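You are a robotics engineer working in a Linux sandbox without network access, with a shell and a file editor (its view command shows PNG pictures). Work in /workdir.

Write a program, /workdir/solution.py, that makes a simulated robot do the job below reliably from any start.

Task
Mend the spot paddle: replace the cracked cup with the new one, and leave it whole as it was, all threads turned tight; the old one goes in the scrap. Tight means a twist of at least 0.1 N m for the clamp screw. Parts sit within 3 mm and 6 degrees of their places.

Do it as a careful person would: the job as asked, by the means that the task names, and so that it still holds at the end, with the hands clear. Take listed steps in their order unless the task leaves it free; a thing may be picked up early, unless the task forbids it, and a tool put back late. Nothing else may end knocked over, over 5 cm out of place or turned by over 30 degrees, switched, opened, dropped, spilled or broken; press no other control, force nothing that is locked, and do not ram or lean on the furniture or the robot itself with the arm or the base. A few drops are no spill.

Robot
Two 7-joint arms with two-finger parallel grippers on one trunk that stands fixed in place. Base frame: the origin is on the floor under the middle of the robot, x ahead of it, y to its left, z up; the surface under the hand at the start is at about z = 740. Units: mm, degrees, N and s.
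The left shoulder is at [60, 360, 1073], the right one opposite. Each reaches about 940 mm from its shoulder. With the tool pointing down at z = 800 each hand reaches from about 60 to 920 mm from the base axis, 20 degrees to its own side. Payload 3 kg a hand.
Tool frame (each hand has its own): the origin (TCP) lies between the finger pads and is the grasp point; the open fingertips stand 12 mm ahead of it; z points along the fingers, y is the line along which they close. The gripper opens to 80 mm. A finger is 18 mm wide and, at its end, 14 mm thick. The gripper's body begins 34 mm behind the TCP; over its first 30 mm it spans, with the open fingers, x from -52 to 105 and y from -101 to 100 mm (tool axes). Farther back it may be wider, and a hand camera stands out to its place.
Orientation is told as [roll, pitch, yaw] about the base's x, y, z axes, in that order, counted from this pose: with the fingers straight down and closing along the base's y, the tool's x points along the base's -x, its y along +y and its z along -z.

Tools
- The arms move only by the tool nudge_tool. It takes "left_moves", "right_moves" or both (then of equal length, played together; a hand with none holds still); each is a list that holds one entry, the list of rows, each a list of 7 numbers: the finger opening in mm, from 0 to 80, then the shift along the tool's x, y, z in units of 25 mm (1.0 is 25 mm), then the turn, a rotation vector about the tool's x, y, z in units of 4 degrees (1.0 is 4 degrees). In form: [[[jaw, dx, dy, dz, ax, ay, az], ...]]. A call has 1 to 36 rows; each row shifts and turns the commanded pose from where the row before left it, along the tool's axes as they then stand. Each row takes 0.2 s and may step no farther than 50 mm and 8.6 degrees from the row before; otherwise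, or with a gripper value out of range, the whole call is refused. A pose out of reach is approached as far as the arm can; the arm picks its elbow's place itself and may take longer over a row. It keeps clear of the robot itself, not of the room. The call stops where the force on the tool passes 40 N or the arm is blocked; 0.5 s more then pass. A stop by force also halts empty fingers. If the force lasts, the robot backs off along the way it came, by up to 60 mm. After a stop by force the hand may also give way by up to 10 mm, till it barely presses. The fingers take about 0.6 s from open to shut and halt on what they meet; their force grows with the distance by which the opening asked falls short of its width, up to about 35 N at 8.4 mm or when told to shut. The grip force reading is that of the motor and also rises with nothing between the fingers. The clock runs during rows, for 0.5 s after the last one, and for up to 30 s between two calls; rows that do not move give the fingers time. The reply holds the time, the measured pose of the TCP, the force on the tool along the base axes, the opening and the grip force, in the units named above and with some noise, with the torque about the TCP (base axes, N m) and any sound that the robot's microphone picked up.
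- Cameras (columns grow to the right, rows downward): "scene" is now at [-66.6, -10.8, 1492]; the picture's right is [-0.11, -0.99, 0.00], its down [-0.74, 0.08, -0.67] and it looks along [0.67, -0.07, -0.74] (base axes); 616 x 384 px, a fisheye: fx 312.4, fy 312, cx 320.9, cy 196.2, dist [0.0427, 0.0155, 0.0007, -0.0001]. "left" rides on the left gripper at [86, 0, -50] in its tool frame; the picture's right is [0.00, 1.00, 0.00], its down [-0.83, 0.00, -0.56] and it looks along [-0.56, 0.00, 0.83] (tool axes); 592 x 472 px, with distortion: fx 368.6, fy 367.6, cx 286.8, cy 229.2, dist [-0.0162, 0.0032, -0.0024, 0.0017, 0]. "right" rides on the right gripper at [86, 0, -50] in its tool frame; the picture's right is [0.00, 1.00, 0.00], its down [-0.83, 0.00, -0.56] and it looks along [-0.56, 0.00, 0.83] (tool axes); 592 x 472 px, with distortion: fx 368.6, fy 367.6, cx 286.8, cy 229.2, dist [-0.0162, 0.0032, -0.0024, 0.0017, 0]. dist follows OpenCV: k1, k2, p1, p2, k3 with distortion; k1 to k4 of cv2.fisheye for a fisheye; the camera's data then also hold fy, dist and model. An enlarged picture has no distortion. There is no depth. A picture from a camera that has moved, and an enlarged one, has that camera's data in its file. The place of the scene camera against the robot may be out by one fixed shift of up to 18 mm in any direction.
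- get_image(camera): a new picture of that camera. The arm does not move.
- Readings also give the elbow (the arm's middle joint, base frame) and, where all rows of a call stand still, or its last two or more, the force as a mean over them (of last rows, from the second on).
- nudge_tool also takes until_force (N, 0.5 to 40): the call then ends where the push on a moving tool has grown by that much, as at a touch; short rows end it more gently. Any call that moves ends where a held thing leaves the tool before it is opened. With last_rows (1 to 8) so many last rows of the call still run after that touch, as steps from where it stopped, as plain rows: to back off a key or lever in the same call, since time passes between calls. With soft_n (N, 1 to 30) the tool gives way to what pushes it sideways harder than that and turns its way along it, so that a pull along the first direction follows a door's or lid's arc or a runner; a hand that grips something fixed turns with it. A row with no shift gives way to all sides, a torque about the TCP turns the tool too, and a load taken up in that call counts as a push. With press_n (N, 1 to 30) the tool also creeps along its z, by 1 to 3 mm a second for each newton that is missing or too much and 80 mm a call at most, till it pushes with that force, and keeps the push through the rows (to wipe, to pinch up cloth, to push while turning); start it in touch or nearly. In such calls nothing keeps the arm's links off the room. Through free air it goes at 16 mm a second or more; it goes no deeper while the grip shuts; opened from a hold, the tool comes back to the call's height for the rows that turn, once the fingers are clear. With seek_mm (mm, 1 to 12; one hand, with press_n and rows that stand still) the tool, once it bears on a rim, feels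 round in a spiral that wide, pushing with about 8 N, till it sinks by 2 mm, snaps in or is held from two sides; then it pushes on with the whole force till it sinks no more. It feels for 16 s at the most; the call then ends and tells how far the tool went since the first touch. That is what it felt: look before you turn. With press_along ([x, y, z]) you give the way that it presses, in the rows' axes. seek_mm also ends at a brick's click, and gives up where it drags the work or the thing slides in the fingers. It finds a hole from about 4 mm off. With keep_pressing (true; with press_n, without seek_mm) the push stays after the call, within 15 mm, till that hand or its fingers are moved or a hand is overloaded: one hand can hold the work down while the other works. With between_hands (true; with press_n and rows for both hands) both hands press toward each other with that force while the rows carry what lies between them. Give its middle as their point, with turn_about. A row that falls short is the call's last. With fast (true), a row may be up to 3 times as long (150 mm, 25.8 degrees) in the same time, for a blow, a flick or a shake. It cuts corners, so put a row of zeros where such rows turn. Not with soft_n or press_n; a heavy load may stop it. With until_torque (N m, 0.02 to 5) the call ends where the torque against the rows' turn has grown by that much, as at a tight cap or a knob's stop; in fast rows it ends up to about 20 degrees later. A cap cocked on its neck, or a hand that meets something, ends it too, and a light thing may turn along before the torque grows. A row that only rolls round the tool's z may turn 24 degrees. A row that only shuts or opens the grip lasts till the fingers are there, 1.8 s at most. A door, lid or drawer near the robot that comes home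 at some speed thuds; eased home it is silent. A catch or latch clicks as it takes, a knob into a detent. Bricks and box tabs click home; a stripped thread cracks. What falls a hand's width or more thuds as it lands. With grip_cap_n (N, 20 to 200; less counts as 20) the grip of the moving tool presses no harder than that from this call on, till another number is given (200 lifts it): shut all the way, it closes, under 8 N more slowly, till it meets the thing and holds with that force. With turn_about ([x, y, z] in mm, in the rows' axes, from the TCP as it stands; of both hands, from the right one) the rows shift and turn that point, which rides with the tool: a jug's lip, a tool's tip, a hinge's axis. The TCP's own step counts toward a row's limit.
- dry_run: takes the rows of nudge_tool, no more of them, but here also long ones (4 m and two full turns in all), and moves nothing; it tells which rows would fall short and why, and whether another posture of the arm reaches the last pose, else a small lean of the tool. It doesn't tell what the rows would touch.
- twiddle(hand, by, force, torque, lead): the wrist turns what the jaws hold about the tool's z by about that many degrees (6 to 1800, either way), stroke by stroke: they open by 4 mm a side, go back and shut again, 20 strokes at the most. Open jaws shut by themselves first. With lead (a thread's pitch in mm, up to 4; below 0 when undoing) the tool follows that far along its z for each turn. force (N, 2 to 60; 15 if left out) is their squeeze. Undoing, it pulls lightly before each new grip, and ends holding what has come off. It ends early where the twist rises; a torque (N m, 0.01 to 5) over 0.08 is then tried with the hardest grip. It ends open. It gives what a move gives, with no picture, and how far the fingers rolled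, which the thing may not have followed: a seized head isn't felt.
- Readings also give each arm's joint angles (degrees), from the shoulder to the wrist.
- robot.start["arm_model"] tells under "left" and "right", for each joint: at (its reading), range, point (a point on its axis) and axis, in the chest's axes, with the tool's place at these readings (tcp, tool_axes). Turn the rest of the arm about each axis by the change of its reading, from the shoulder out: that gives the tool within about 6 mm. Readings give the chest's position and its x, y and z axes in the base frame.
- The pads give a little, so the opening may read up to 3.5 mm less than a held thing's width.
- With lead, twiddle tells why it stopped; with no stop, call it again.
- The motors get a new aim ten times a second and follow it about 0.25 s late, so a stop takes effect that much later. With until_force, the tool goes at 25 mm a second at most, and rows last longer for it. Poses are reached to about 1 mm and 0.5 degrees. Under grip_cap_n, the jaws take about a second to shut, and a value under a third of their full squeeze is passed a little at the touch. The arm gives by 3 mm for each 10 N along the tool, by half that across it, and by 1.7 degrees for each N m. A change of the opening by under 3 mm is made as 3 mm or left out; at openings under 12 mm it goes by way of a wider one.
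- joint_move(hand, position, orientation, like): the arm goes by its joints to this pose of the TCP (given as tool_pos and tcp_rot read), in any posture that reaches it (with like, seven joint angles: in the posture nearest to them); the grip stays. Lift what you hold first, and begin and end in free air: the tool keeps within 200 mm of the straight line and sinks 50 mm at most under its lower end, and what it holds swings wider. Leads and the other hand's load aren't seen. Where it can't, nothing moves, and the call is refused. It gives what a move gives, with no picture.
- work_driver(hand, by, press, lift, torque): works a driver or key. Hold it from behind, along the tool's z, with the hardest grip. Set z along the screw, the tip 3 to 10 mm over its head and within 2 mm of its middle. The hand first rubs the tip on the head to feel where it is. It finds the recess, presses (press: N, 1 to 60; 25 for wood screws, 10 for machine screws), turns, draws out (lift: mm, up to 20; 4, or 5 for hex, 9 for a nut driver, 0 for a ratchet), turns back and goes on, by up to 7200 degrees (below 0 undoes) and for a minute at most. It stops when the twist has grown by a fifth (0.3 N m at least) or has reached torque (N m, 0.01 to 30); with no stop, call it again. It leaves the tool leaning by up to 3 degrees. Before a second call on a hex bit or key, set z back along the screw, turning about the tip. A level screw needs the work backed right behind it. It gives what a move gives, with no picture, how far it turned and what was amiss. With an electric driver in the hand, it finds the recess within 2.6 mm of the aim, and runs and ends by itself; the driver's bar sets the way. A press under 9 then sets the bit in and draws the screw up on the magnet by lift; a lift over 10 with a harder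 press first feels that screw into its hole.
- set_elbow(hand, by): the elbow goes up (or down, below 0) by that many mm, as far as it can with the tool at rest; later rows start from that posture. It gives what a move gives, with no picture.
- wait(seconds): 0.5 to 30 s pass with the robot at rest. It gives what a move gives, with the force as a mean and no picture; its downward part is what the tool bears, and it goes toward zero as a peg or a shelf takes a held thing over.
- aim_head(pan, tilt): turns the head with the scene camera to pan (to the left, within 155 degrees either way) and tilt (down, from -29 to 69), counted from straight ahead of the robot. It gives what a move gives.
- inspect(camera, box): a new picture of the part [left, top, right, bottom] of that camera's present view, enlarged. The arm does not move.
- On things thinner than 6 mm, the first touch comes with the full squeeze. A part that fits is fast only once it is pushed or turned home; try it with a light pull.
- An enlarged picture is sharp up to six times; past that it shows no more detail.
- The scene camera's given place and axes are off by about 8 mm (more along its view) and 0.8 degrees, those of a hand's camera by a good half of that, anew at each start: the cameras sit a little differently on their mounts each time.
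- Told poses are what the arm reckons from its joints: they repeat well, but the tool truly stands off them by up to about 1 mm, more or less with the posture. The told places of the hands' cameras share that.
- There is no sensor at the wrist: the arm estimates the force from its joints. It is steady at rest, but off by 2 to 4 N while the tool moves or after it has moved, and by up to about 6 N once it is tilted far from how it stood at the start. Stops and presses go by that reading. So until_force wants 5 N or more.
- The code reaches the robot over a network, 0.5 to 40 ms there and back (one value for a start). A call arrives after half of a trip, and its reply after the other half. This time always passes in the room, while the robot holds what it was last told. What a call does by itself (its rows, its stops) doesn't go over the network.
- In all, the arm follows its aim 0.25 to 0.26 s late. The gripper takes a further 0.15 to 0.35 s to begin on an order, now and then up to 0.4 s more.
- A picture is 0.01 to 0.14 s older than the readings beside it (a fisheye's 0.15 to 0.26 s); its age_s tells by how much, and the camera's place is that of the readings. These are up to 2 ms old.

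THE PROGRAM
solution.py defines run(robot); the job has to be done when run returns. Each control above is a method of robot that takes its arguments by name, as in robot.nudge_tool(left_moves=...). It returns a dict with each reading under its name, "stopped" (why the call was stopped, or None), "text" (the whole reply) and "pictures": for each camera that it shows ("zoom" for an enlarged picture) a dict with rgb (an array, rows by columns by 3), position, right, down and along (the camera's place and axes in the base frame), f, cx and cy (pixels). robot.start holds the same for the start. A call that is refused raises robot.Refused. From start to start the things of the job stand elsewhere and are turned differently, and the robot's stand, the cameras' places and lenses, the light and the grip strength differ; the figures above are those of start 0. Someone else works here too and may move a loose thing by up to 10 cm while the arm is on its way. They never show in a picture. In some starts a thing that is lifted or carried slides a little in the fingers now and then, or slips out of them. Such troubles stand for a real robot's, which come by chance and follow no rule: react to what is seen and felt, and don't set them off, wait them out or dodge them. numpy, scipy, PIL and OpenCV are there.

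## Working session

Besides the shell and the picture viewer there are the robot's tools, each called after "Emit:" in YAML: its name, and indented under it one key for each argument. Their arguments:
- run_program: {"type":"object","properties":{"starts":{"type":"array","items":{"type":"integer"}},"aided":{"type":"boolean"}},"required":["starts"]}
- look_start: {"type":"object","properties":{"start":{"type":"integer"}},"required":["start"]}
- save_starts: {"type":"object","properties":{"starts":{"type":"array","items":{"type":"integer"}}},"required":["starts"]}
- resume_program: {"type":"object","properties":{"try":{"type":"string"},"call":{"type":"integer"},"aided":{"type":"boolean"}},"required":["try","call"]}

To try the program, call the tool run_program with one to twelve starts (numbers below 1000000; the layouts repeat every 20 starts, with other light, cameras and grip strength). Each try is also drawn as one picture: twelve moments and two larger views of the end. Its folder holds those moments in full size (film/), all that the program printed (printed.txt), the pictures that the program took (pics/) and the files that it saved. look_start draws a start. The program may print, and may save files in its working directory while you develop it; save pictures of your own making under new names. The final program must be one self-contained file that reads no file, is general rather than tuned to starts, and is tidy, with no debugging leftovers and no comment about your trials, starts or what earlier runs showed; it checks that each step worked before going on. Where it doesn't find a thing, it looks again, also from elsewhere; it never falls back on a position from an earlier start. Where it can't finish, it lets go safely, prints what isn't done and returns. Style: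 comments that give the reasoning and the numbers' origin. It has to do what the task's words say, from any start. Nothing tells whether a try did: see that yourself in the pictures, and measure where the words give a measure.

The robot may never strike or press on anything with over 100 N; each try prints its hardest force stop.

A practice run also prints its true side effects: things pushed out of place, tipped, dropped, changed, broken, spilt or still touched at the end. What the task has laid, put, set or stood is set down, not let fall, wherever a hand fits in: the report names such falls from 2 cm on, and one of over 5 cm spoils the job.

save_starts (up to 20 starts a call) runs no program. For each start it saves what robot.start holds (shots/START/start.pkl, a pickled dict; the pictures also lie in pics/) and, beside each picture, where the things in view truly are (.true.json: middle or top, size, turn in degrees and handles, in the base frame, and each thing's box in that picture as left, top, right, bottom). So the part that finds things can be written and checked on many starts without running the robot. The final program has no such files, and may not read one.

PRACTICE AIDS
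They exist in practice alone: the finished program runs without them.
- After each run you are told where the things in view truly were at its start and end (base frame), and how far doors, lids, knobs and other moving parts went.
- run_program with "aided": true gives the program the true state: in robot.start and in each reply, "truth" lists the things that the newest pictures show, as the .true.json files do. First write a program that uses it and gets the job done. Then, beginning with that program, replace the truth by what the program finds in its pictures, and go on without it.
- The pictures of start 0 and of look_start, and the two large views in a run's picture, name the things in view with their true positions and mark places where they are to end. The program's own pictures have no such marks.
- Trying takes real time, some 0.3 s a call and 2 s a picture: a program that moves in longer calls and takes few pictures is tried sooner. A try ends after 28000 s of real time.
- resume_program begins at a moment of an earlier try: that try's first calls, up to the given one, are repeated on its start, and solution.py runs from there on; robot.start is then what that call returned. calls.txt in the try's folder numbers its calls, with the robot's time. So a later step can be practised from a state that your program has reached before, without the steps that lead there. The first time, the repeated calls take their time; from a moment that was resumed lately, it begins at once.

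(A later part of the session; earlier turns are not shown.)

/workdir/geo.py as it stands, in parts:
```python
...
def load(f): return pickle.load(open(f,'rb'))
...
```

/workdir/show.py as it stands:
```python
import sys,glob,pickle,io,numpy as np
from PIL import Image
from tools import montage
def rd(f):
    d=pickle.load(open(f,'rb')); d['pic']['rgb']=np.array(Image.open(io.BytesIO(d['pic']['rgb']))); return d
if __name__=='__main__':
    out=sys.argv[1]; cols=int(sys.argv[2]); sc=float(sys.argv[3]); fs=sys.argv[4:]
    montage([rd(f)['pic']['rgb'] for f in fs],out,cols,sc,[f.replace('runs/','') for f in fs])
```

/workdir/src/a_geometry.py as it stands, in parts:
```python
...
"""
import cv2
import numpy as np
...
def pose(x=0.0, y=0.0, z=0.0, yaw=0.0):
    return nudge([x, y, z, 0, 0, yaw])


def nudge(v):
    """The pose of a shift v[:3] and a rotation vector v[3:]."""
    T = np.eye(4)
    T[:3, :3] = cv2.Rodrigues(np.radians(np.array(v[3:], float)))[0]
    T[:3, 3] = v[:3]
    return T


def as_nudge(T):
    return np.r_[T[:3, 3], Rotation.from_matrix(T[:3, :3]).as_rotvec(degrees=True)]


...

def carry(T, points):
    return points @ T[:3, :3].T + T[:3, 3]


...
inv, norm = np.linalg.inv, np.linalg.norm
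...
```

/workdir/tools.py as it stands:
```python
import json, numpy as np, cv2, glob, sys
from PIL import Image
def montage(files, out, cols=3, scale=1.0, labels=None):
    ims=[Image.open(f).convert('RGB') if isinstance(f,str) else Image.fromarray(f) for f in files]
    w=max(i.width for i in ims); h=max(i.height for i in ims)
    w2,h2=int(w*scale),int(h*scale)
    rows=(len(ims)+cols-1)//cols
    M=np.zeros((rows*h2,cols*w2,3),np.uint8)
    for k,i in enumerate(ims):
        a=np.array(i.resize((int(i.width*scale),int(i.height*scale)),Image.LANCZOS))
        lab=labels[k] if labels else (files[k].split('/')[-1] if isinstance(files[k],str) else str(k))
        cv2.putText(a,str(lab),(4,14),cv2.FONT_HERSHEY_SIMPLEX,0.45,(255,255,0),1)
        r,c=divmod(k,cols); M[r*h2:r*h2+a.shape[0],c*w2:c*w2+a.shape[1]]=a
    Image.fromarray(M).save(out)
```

View /workdir/tmp/a.png

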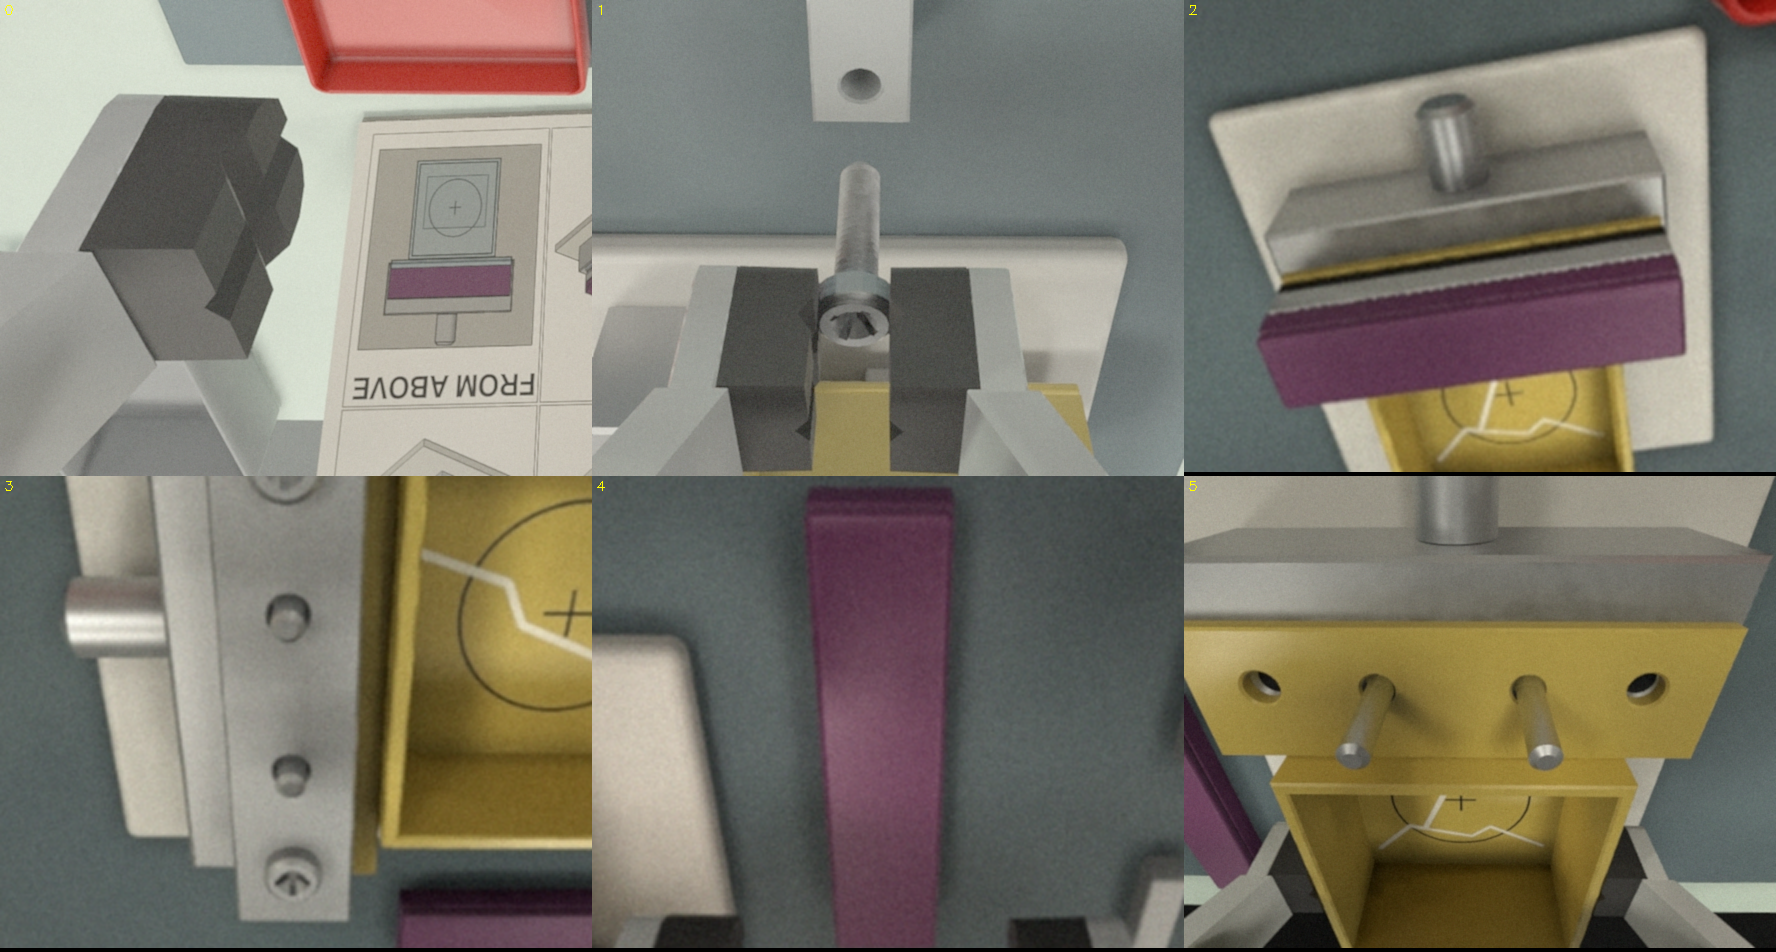

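```bash
cd /workdir; cat > src/b_shapes.py <<'E'


# -------------------------------------------------------------------- shapes

class Shape:
    """What a thing shows and what it hides, in its own frame.

    A row of `edges` is a point, the edge's direction there, the normals of
    the two faces that meet in it, and 1 if it shows only as an outline.
    A row of `spots` is a point on a face, its normal and its colour.
    `solids` are boxes, each a pose and three half sizes.
    """

    def __init__(self, edges=(), spots=(), solids=()):
        self.edges = np.reshape(edges, (-1, 13))
        self.spots = np.reshape(spots, (-1, 7))
        self.solids = list(solids)

    def __add__(self, other):
        return Shape(np.r_[self.edges, other.edges], np.r_[self.spots, other.spots], self.solids + other.solids)

    def at(self, T):
        def moved(rows):
            turned = rows[:, :-1].reshape(-1, 3) @ T[:3, :3].T
            rows = np.c_[turned.reshape(len(rows), rows.shape[1] - 1), rows[:, -1]]
            rows[:, :3] += T[:3, 3]
            return rows
        return Shape(moved(self.edges), moved(self.spots), [(T @ S, half) for S, half in self.solids])

    def only(self, test):
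        """The same solids, with just the edge points that pass test(x, y, z)."""
        return Shape(self.edges[test(*self.edges[:, :3].T)], self.spots, self.solids)


def spread(low, high, step):
    """Points about `step` apart that keep half a step off both ends."""
    count = max(2, round((high - low) / step))
    return low + (np.arange(count) + 0.5) * (high - low) / count


def box(x, y, z, colour=None, rounded=0.0, step=3.0):
    low, high = np.transpose([x, y, z]).astype(float)
    middle, half, axes = (low + high) / 2, (high - low) / 2, np.eye(3)
    # A rounded edge has no crease to see; three outlines stand in for it.
    sectors = np.radians([(0, 30), (30, 60), (60, 90)] if rounded else [(0, 90)])
    edges, spots = [], []
    for i, j, k in (0, 1, 2), (1, 2, 0), (2, 0, 1):
        for a, b in product((axes[j], -axes[j]), (axes[k], -axes[k])):
            for first, last in sectors:
                n1, n2, out = (a * np.cos(t) + b * np.sin(t) for t in (first, last, (first + last) / 2))
                corner = middle + (a + b) * (half - rounded) + out * rounded
                edges += [np.r_[corner + axes[i] * s, axes[i], n1, n2, rounded > 0]
                          for s in spread(rounded - half[i], half[i] - rounded, step)]
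        if colour is not None and min(half[j], half[k]) > 4:
            spots += [np.r_[middle + n * half + axes[j] * s + axes[k] * t, n, colour] for n in (axes[i], -axes[i])
                      for s in spread(-half[j], half[j], 4 * step) for t in spread(-half[k], half[k], 4 * step)]
    return Shape(edges, spots, [(pose(*middle), half)])


def spokes(count):
    angles = np.arange(count) * 2 * np.pi / count
    return np.c_[np.cos(angles), np.sin(angles), 0 * angles]


def ring(x, y, z, radius, facing=1):
    """The rim of a hole in a face that looks up (or down)."""
    up = np.array([0, 0, facing])
    return Shape([np.r_[[x, y, z] + radius * out, np.cross(up, out), up, up, 0] for out in spokes(14)])


def rod(x, y, z, radius, step=2.0):
    """The outline of an upright cylinder."""
    rays = spokes(32)
    edges = [np.r_[[x, y, height] + radius * (a + b) / norm(a + b), 0, 0, 1, a, b, 1]
             for a, b in zip(rays, np.roll(rays, 1, 0)) for height in spread(*z, step)]
    return Shape(edges, solids=[(pose(x, y, np.mean(z)), np.array([0.8 * radius, 0.8 * radius, np.ptp(z) / 2]))])


def disc(x, y, z, radius, facing=1):
    """The rim of a cylinder's end."""
    up = np.array([0, 0, facing])
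    return Shape([np.r_[[x, y, z] + radius * out, np.cross(up, out), up, out, 0] for out in spokes(20)])
E
sed -i 's/^import cv2$/from itertools import product\n\nimport cv2/' src/a_geometry.py
cat > src/c_vision.py <<'E'


# -------------------------------------------------------------------- vision

class View:
    """A picture without distortion, and where it was taken from."""

    def __init__(self, picture, mount=np.eye(4), hiding=Shape()):
        rgb = np.asarray(picture["rgb"], np.uint8)
        self.focal = np.array([picture["f"], picture.get("fy", picture["f"])])
        self.centre = np.array([picture["cx"], picture["cy"]])
        self.size = np.array(rgb.shape[1::-1])
        if picture.get("dist") is not None:
            K = np.r_[np.c_[np.diag(self.focal), self.centre], [[0, 0, 1]]]
            maps = cv2.initUndistortRectifyMap(K, np.array(picture["dist"]), None, K, tuple(self.size), cv2.CV_32FC1)
            rgb = cv2.remap(rgb, *maps, cv2.INTER_CUBIC, borderMode=cv2.BORDER_REPLICATE)
        self.rgb = cv2.GaussianBlur(rgb.astype(np.float32), (0, 0), 0.7)
        self.told = np.eye(4)
        self.told[:3, :3] = Rotation.from_matrix(np.c_[picture["right"], picture["down"], picture["along"]]).as_matrix()
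        self.told[:3, 3] = picture["position"]
        self.pose = self.told @ mount
        self.hiding = hiding  # what rides in front of the camera
        # Most of a picture is flat, so the median slope measures its grain.
        self.grain = np.median(norm(self.rgb[::4, 2::4] - self.rgb[::4, :-2:4][:, :self.rgb[::4, 2::4].shape[1]], axis=2)) / 2

    def pixels(self, points, T=np.eye(4)):
        """Where points, given in the frame T, fall in the picture."""
        seen = carry(inv(self.pose) @ T, points)
        return seen[..., :2] / np.maximum(seen[..., 2:], 1) * self.focal + self.centre

    def inside(self, uv, margin=4):
        return np.all((uv > margin) & (uv < self.size - 1 - margin), axis=-1)

    def clear(self, points, T, solids):
        """Which points are in the picture with no solid before them."""
        points = carry(T, points)
        free = self.inside(self.pixels(points))
        rays = self.pose[:3, 3] - points
        for S, half in solids:
            start, way = carry(inv(S), points), rays @ S[:3, :3] + 1e-9
            # Solids are shrunk a little, or each would hide its own edges.
            near, far = np.sort([(side * (half - 0.2) - start) / way for side in (-1, 1)], axis=0)
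            free &= near.max(1).clip(0) > far.min(1).clip(None, 1)
        return free

    def shown(self, shape, T, around):
        """The edge points and the spots of a shape that this view can see."""
        eye = carry(inv(T), self.pose[:3, 3])
        solids = [(T @ S, half) for S, half in shape.solids] + around.solids + self.hiding.solids
        edges, spots = shape.edges, shape.spots
        a, b = (np.sum((eye - edges[:, :3]) * edges[:, k:k + 3], 1) > 0 for k in (6, 9))
        edges = edges[np.where(edges[:, 12] > 0, a != b, a | b)]
        rays = eye - spots[:, :3]
        spots = spots[np.sum(rays * spots[:, 3:6], 1) > 0.2 * norm(rays, axis=1)]
        free = self.clear(np.r_[edges[:, :3], spots[:, :3]], T, solids)
        return edges[free[:len(edges)]], spots[free[len(edges):]]

    def trace(self, edges, T):
        """The edge points in the picture, and the edges' directions there."""
        uv = self.pixels(edges[:, :3], T)
        along = self.pixels(edges[:, :3] + 0.1 * edges[:, 3:6], T) - uv
        return uv, along / (norm(along, axis=1, keepdims=True) + 1e-9)

    def match(self, edges, T, reach):
        """For each edge point the picture's likeliest edge within `reach` pixels.

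        Gives its place, the direction across it, and a weight from 0 to 1.
        """
        uv, along = self.trace(edges, T)
        across = along[:, ::-1] * [1, -1]
        if not len(uv):
            return uv, across, np.zeros(0)
        offsets = np.arange(-reach - 1, reach + 1.1, 0.5)
        lines = uv[:, None] + offsets[:, None] * across[:, None]
        profile = sum(cv2.remap(self.rgb, (lines + s * along[:, None]).astype(np.float32), None, cv2.INTER_CUBIC,
                                borderMode=cv2.BORDER_REPLICATE) for s in (-1.5, 0, 1.5)) / 3
        slope = norm(profile[:, 2:] - profile[:, :-2], axis=2)
        before, peak, after = slope[:, :-2], slope[:, 1:-1], slope[:, 2:]
        strength = (peak - 2 * self.grain).clip(0) * ((peak >= before) & (peak > after))
        strength /= strength + 3 * self.grain + 2
        best = np.arange(len(uv)), np.argmax(strength / (1 + 2 * (offsets[2:-2] / reach) ** 2), 1)
        between = (after - before)[best] / (2 * peak - before - after)[best].clip(1e-6) / 4
        return uv + (offsets[2:-2][best[1]] + between.clip(-0.3, 0.3))[:, None] * across, across, strength[best]


def adjust(sightings, doubt, around=Shape(), reaches=(5, 3, 2, 1.5)):
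    """Finds the numbers p that lay the shapes' edges on the pictures' edges.

    `sightings` are (view, shape, function from p to the shape's pose);
    `doubt` tells how far from 0 each number may well be.  Gives p and, for
    each sighting, the share of its edge points that were found in place.
    """
    doubt = np.asarray(doubt, float)
    p, loose = np.zeros(len(doubt)), np.flatnonzero(doubt)
    shown = [view.shown(shape, where(p), around)[0] for view, shape, where in sightings]
    for reach in reaches:
        errors, slopes, weights = [], [], []
        for (view, _, where), edges in zip(sightings, shown):
            found, across, weight = view.match(edges, where(p), reach)
            off = [np.sum((view.pixels(edges[:, :3], where(q)) - found) * across, 1)
                   for q in (p, *(p + 0.01 * np.eye(len(p))[loose]))]
            errors.append(off[0])
            slopes.append((np.transpose(off[1:]) - off[0][:, None]) / 0.01)
            weights.append(weight)
        error, slope, weight = map(np.concatenate, (errors, slopes, weights))
        step, prior = np.zeros(len(loose)), np.diag(doubt[loose] ** -2.0)
        for _ in range(4):
            # Stray matches fade out.  Neighbouring points err alike, so each
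            # counts as if it were good to 1.5 pixels only.
            trust = weight / (1 + ((error + slope @ step) / (0.3 * reach)) ** 2) ** 2 / 1.5 ** 2
            step = -np.linalg.solve(slope.T * trust @ slope + prior, slope.T * trust @ error + prior @ p[loose])
        p[loose] += step
    return p, [np.sum((abs(e + s @ step) < 1) & (w > 0.1)) / max(len(e), 20)
               for e, s, w in zip(errors, slopes, weights)]
E
cat > dev.py <<'E'
import sys,glob,pickle,io,os,time,numpy as np
from PIL import Image
from tools import montage
from show import rd
import types
def build(files):
    src=''.join(open('/workdir/src/'+f).read() for f in files); m=types.ModuleType('S'); exec(compile(src,'SRC','exec'),m.__dict__); return m
def pic(run,label): 
    f=glob.glob(f'{run}/???_{label}.pkl'); return rd(sorted(f)[-1]) if f else None
RUNS=['runs/023_start100']+sorted(glob.glob('runs/024_*'))
def tcp(S,d):
    h=d['cam']; T=np.eye(4); T[:3,:3]=S.Rotation.from_euler('xyz',d['read'][h+'_tcp_rot'],degrees=True).as_matrix(); T[:3,3]=d['read'][h+'_tool_pos']; return T@S.DOWN
def truth(S,d,name):
    OFF={'spot paddle board':(0,0,8),'paddle carrier':(28,0,0),'screw cover':(0,0,0),'clamp bar':(0,0,0),'rubber pad strip':(0,0,0),'new cup':(40.5,0,23),'cracked cup':(40.5,0,23),'red scrap tray':(0,0,0)}
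    t=[t for t in d['truth'] if t['name']==name]
    if not t: return None
    t=t[0]; return S.pose(*t['centre'][:2],t['foot_top_z'][0],t['yaw']+90)@S.pose(*OFF[name])
def draw(S,view,items,around=None,k=2,reach=1.5):
    import cv2
    im=cv2.resize(np.clip(view.rgb,0,255).astype('uint8'),None,fx=k,fy=k,interpolation=cv2.INTER_CUBIC)
    for shape,T in items:
        e,sp=view.shown(shape,T,around or S.Shape())
        if not len(e): continue
        uv,al=view.trace(e,T); f,ac,w=view.match(e,T,reach); ok=(np.linalg.norm(f-uv,axis=1)<1)&(w>.1)
        for u,o in zip(uv,ok): cv2.circle(im,tuple(np.round((u*k+(k-1)/2)*16).astype(int)),20,(0,255,0) if o else (255,0,0),-1,cv2.LINE_AA,4)
    return im
E
cat > dims.py <<'E'
from dev import *
S=build(['a_geometry.py','b_shapes.py','c_vision.py']); globals().update({k:v for k,v in S.__dict__.items() if not k.startswith('__')})
D=dict(px0=-103,px1=47,py=70,pz=8,pr=1.5,kx0=-16,kx1=22.5,ky=52,kz=41,sx=44,sr=7,sz=28,pinr=2.5,pinz=63,pint=1.7,thr=3,
 fx0=-17,fx1=12,fy=50,fz=3,cx0=-93,cx1=-17,cy=36,cz0=-23,cz1=11,cw=3,fh1=3.2,fh2=3.5,
 sw=11,sl=50,sh1=3.2,sh2=3.5,bw=11,bl=50,bh1=3.2,bh2=3.5,vw=11,vl=50,vr=1,vz=12,vz0=0,
 Bx=170,By=290,Br=1.5,tx=-70,ty=-157.5,tw=8.7,tl=31.2,tz=25,th=22.5,tr=3.4,r0=-7,r1=-65,r2=-123,ry=189,rs=25,rw=12,rl=3,rz=8,
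 gx=9,gy=10,gz0=-12,gz1=12,gb=14,hr=5.5,hz=4,kr=3,kl=23,Tw=70,Tz=25,Tr=2,Tt=4)
if os.path.exists('tmp/dims.pkl'): D.update(pickle.load(open('tmp/dims.pkl','rb')))
def holes(z,a,b,f=1): return sum([ring(0,y,z,r,f) for y,r in((14,a),(-14,a),(36,b),(-36,b))],Shape())
def mk(name,g):
    g=types.SimpleNamespace(**g)
    if name=='carrier':
        s=box((g.px0,g.px1),(-g.py,g.py),(0,g.pz),rounded=g.pr,step=4.1)+box((g.kx0,g.kx1),(-g.ky,g.ky),(g.pz,g.kz),step=3.1)
        s+=(rod(0,0,(g.kx1,g.sx-1),g.sr,2.9)).at(nudge([0,0,g.sz,0,90,0]))
        for y in(14,-14): s+=rod(0,y,(g.kz,g.pinz-1),g.pinr,2.6)+ring(0,y,g.pinz,g.pint)+ring(0,y*36/14,g.kz,g.thr)
        return s
    if name=='cup':
        s=box((g.fx0,g.fx1),(-g.fy,g.fy),(0,g.fz),step=3.02)+holes(g.fz,g.fh1,g.fh2)
        o=box((g.cx0,g.cx1),(-g.cy,g.cy),(g.cz0,g.cz1),step=3.02); i=box((g.cx0+g.cw,g.cx1-g.cw),(-g.cy+g.cw,g.cy-g.cw),(g.cz0,g.cz1),step=3.02).only(lambda x,y,z:z>g.cz1-.01)
        i.edges[:,6:12]=[0,0,1,0,0,1]; i.solids=[]
        return s+o+i
    if name=='strip': return box((-g.sw,g.sw),(-g.sl,g.sl),(0,5),step=3.02)+holes(5,g.sh1,g.sh2)
    if name=='bar': return box((-g.bw,g.bw),(-g.bl,g.bl),(0,9),step=3.02)+holes(9,g.bh1,g.bh2)
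    if name=='cover': return box((-g.vw,g.vw),(-g.vl,g.vl),(g.vz0,g.vz),rounded=g.vr,step=2.9)
    if name=='board':
        s=box((-g.Bx,g.Bx),(-g.By,g.By),(-8,0),rounded=g.Br,step=10)+box((g.tx-g.tw,g.tx+g.tw),(g.ty-g.tl,g.ty+g.tl),(0,g.tz))
        for k in(1,-1):
            s+=ring(g.tx,g.ty+k*g.th,g.tz,g.tr)
            for x in(g.r0,g.r1,g.r2): s+=box((x-g.rw,x+g.rw),(g.ry+k*g.rs-g.rl,g.ry+k*g.rs+g.rl),(0,g.rz),step=3.9)
        return s
    if name=='screw': return rod(0,0,(0,g.hz),g.hr,1.3)+disc(0,0,g.hz,g.hr)+disc(0,0,0,g.hr,-1)+rod(0,0,(-g.kl,0),g.kr)+disc(0,0,-g.kl,g.kr-.5,-1)
def pads(g,gap):
    g=types.SimpleNamespace(**g); s=Shape()
    for k in(1,-1):
        p=box((-g.gx,g.gx),(gap/2-1,gap/2+g.gy),(g.gz0,g.gz1),step=1).only(lambda x,y,z:y>gap/2+3)
        p.solids+=box((-10,10),(gap/2+g.gy+.5,gap/2+15),(-12,12.5)).solids
        s+=p.at(pose(yaw=90-90*k))
    return s
def fingers(gap):
    s=Shape()
    for k in(1,-1): s+=(box((-10,10),(gap/2-2,gap/2+16),(-13,13))+box((-14,14),(gap/2+9,gap/2+45),(-40,-10))).at(pose(yaw=90-90*k))
    return Shape(solids=s.solids)
def assembly(g,names): 
    s=mk('carrier',g)
    for n in names: s+=mk(n,g).at(pose(z=dict(cup=41,strip=44,bar=49,cover=59)[n]))
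    return s
def mkview(d,mount=np.eye(4)):
    T=tcp(S,d); gap=d['read'][d['cam']+'_finger_gap']; v=View(d['pic'],mount,fingers(gap).at(T)); v.tcp=T; v.gap=gap; return v
E
cat > t1.py <<'E'
from dims import *
run=RUNS[0]; h='right'
ds=[pic(run,f'cal{k}_{h}') for k in 'ABCD']; vs=[mkview(d) for d in ds]
C=truth(S,ds[1],'screw cover')@pose(z=-59); A=assembly(D,['cup','strip','bar','cover']); B=mk('board',D)
print(len(A.edges),[v.grain for v in vs])
t=time.time()
def wh(v,T,k): return lambda p: v.pose@inv(v.told@nudge(p[:6]))@T@pose(*p[k:k+4])
sg=[(v,A,wh(v,C,6)) for v in vs]+[(v,B,wh(v,C@pose(30),10)) for v in vs]
p,sup=adjust(sg,[4,4,4,.5,.5,.5,3,3,1,1,3,3,1,1],reaches=(14,14,10,8,5,3,2,1.5)); print(p.round(2),np.round(sup,2),time.time()-t)
for v in vs: v.pose=v.told@nudge(p[:6])
montage([draw(S,v,[(A,C@pose(*p[6:10])),(B,C@pose(30)@pose(*p[10:])),(pads(D,v.gap),v.tcp)]) for v in vs],'tmp/a.png',2,.8)
E
python3 t1.py
```

```text
3418 [np.float32(1.334433), np.float32(1.3308039), np.float32(1.28951), np.float32(1.2968401)]
[ 0.72  0.34 -5.5   0.52  0.31 -0.74 -0.4   1.01 -0.6   0.51  0.87  1.25
  0.29  0.33] [0.54 0.52 0.55 0.75 0.64 0.31 0.34 0.71] 0.2352893352508545
```

View /workdir/tmp/a.png

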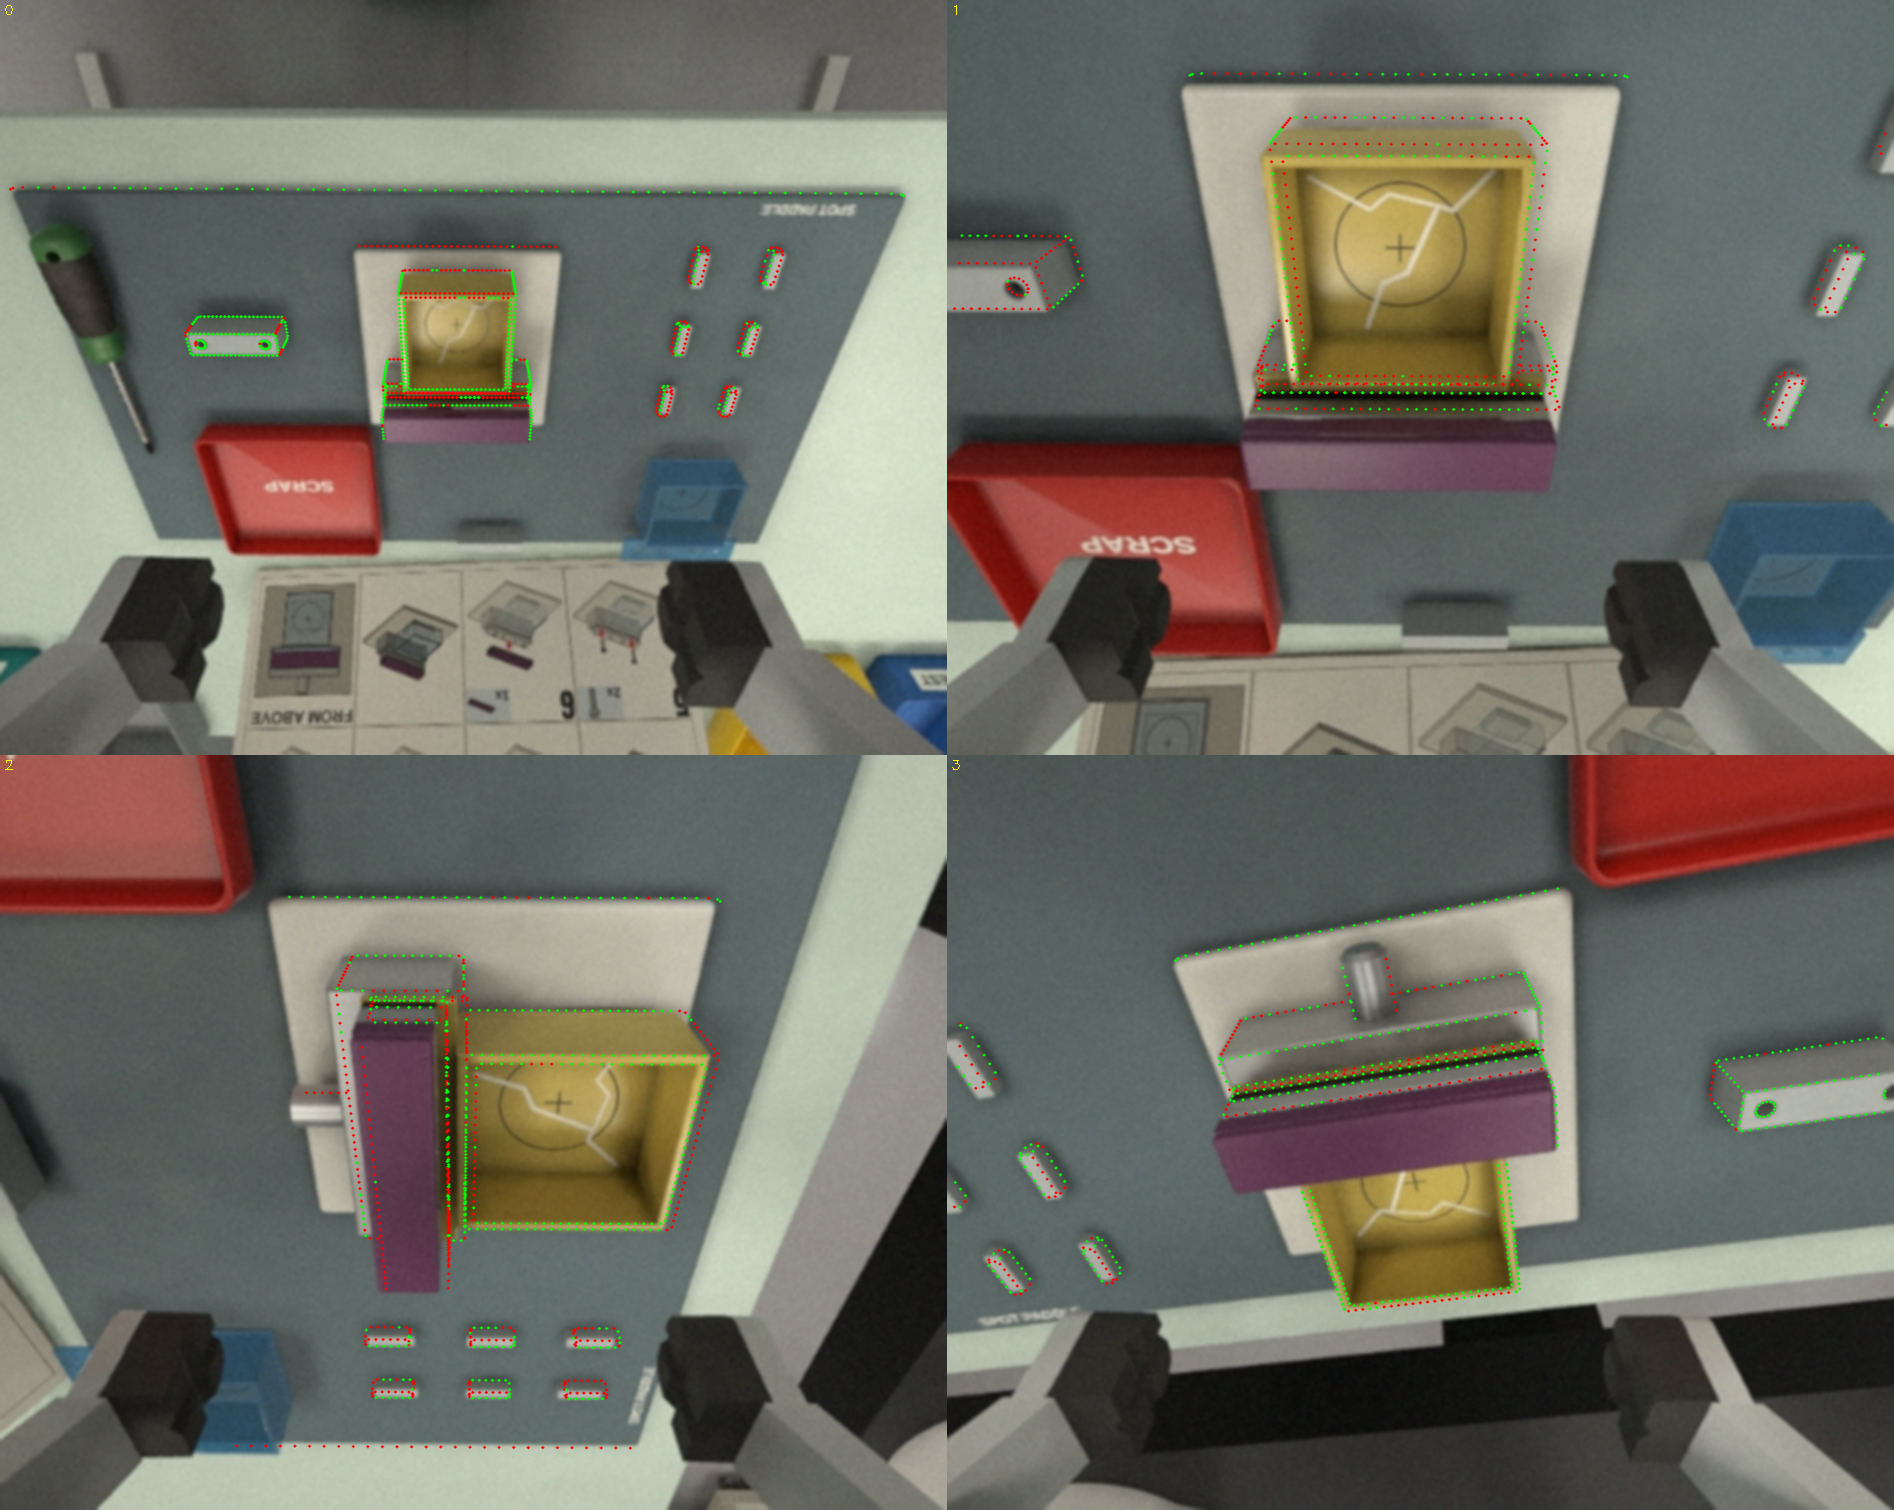

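```bash
cd /workdir; python3 - <<'E'
s=open('src/b_shapes.py').read()
s=s.replace("return Shape(edges, spots, [(pose(*middle), half)])","return Shape(edges, spots, [(pose(*middle), half - 0.8 * rounded)])")
open('src/b_shapes.py','w').write(s)
s=open('src/c_vision.py').read()
s=s.replace('''        # Most of a picture is flat, so the median slope measures its grain.
        self.grain = np.median(norm(self.rgb[::4, 2::4] - self.rgb[::4, :-2:4][:, :self.rgb[::4, 2::4].shape[1]], axis=2)) / 2
''','''        # Most of a picture is flat, so the median slope measures its grain.
        self.grain = float(np.median(norm(np.gradient(self.rgb[::4], axis=1), axis=2)))

    @cached_property
    def distances(self):
        """For 8 directions, how far each pixel is from an edge that runs that way."""
        dx, dy = (cv2.Sobel(self.rgb, cv2.CV_32F, *order) for order in ((1, 0), (0, 1)))
        # Sobel's kernel multiplies the slope by 8.
        thin = cv2.Canny(dx.astype(np.int16), dy.astype(np.int16), 8 * (1 + self.grain), 8 * (2 + 2 * self.grain), L2gradient=True)
        angle = np.arctan2(2 * np.sum(dx * dy, 2), np.sum(dx * dx - dy * dy, 2)) / np.pi * 4 + 4
        others = [(thin == 0) | (abs((angle - k + 4) % 8 - 4) > 0.9) for k in range(8)]
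        return np.array([cv2.distanceTransform(np.uint8(m), cv2.DIST_L2, 3).clip(0, 50) for m in others], np.float16)
''')
s=s.replace('''

def adjust(''','''
    def rate(self, shape, T, shifts, around, slack):
        """How well the shape suits the picture, from 0 to 1, at T moved by each shift."""
        edges, spots = self.shown(shape, T, around)
        if len(edges) < 8:
            return np.zeros(len(shifts))
        edges = edges[np.unique(np.linspace(0, len(edges) - 1, 160).astype(int))]
        along = self.trace(edges, T)[1]
        runs = np.round(np.arctan2(along[:, 1], along[:, 0]) / np.pi * 8).astype(int) % 8
        uv = self.pixels(carry(T, edges[:, :3]) + shifts[:, None])
        u, v = np.moveaxis(uv.round().clip(0, self.size - 1).astype(int), 2, 0)
        slack = 1.5 + slack * self.focal[0] / norm(T[:3, 3] - self.pose[:3, 3])
        return np.mean((1 - self.distances[runs, v, u].astype(np.float32) / slack).clip(0) * self.inside(uv), 1)


def search(shape, T, views, span, turn, around=Shape()):
    """The best pose within `span` mm along the table and `turn` degrees, on ever finer grids."""
    radius = np.sqrt(np.mean(np.sum(shape.edges[:, :2] ** 2, 1)))
    while True:
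        step = max(span / 7, 0.7)
        turns = max(1, round(turn / np.degrees(step / radius) / 1.5)) if turn else 0
        line = np.arange(-span, span + step / 2, step)
        shifts = np.array([(x, y, 0) for x in line for y in line])
        poses = [turned(T, yaw) for yaw in np.linspace(-turn, turn, 2 * turns + 1)]
        marks = np.array([sum(view.rate(shape, P, shifts, around, step) for view in views) for P in poses])
        i, j = np.unravel_index(marks.argmax(), marks.shape)
        T = pose(*shifts[j]) @ poses[i]
        if step < 1.5:
            return T, marks[i, j] / len(views)
        span, turn = 1.5 * step, turn and 1.2 * turn / turns


def adjust(''')
open('src/c_vision.py','w').write(s)
s=open('src/a_geometry.py').read()
s=s.replace("from itertools import product","from functools import cached_property\nfrom itertools import product")
s=s.replace('''def carry(''','''def turned(T, yaw):
    """The pose turned about the upright through its own origin."""
    return pose(*T[:3, 3], yaw) @ pose(*-T[:3, 3]) @ T


def carry(''')
open('src/a_geometry.py','w').write(s)
E
cat >> dims.py <<'E'
from scipy.optimize import least_squares
def calib0(vs,A,C):
    Ts=[]
    for v in vs:
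        T,m=search(A,C,[v],12,2); p,s=adjust([(v,A,lambda p:T@nudge(p))],[3,3,5,.7,.7,1],reaches=(5,4,3,2,1.5)); Ts.append(T@nudge(p))
    P=A.edges[::40,:3]; sg=np.array([5,5,5,.6,.6,.6,9,9,1,3])
    def f(p): return np.r_[np.concatenate([(v.pixels(P,inv(v.told@nudge(p[:6])@inv(v.pose))@C@pose(*p[6:]))-v.pixels(P,T)).ravel() for v,T in zip(vs,Ts)])/3,p/sg]
    p=least_squares(f,np.zeros(10)).x
    for v in vs: v.pose=v.told@nudge(p[:6])
    return nudge(p[:6]),C@pose(*p[6:])
E
cat > t1.py <<'E'
from dims import *
run=RUNS[0]; h='right'
ds=[pic(run,f'cal{k}_{h}') for k in 'ABCD']; vs=[mkview(d) for d in ds]
C=truth(S,ds[1],'screw cover')@pose(z=-59); A=assembly(D,['cup','strip','bar','cover']); B=mk('board',D)
t=time.time(); M,C=calib0(vs,A,C); print(as_nudge(M).round(2),as_nudge(C).round(2),time.time()-t)
def wh(v,T,k): return lambda p: v.pose@inv(v.pose@nudge(p[:6]))@T@pose(*p[k:k+4])
sg=[(v,A,wh(v,C,6)) for v in vs]+[(v,B,wh(v,C@pose(30),10)) for v in vs]
p,sup=adjust(sg,[4,4,4,.5,.5,.5,3,3,1,1,3,3,1,1],reaches=(5,3,2,1.5)); print(p.round(2),np.round(sup,2),time.time()-t)
for v in vs: v.pose=v.pose@nudge(p[:6])
v0=mkview(ds[0],M@nudge(p[:6])); 
ims=[draw(S,v,[(A,C@pose(*p[6:10])),(B,C@pose(30)@pose(*p[10:]))]) for v in vs]
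v0.hiding=Shape(); ims[0]=draw(S,v0,[(A,C@pose(*p[6:10])),(B,C@pose(30)@pose(*p[10:])),(pads(D,v0.gap),v0.tcp)])
montage(ims,'tmp/a.png',2,.8)
E
python3 t1.py
```

```text
[ 6.22 -1.05 -4.07  0.42 -0.67  0.47] [455.51  48.54 747.91   0.     0.    -1.11] 0.667961835861206
[-1.77 -0.21 -3.05 -0.11  0.29 -0.53  0.68  0.87  0.13  0.69  0.41  2.
 -0.27  0.68] [0.91 0.84 0.86 0.82 0.67 0.49 0.6  0.56] 0.8075928688049316
```

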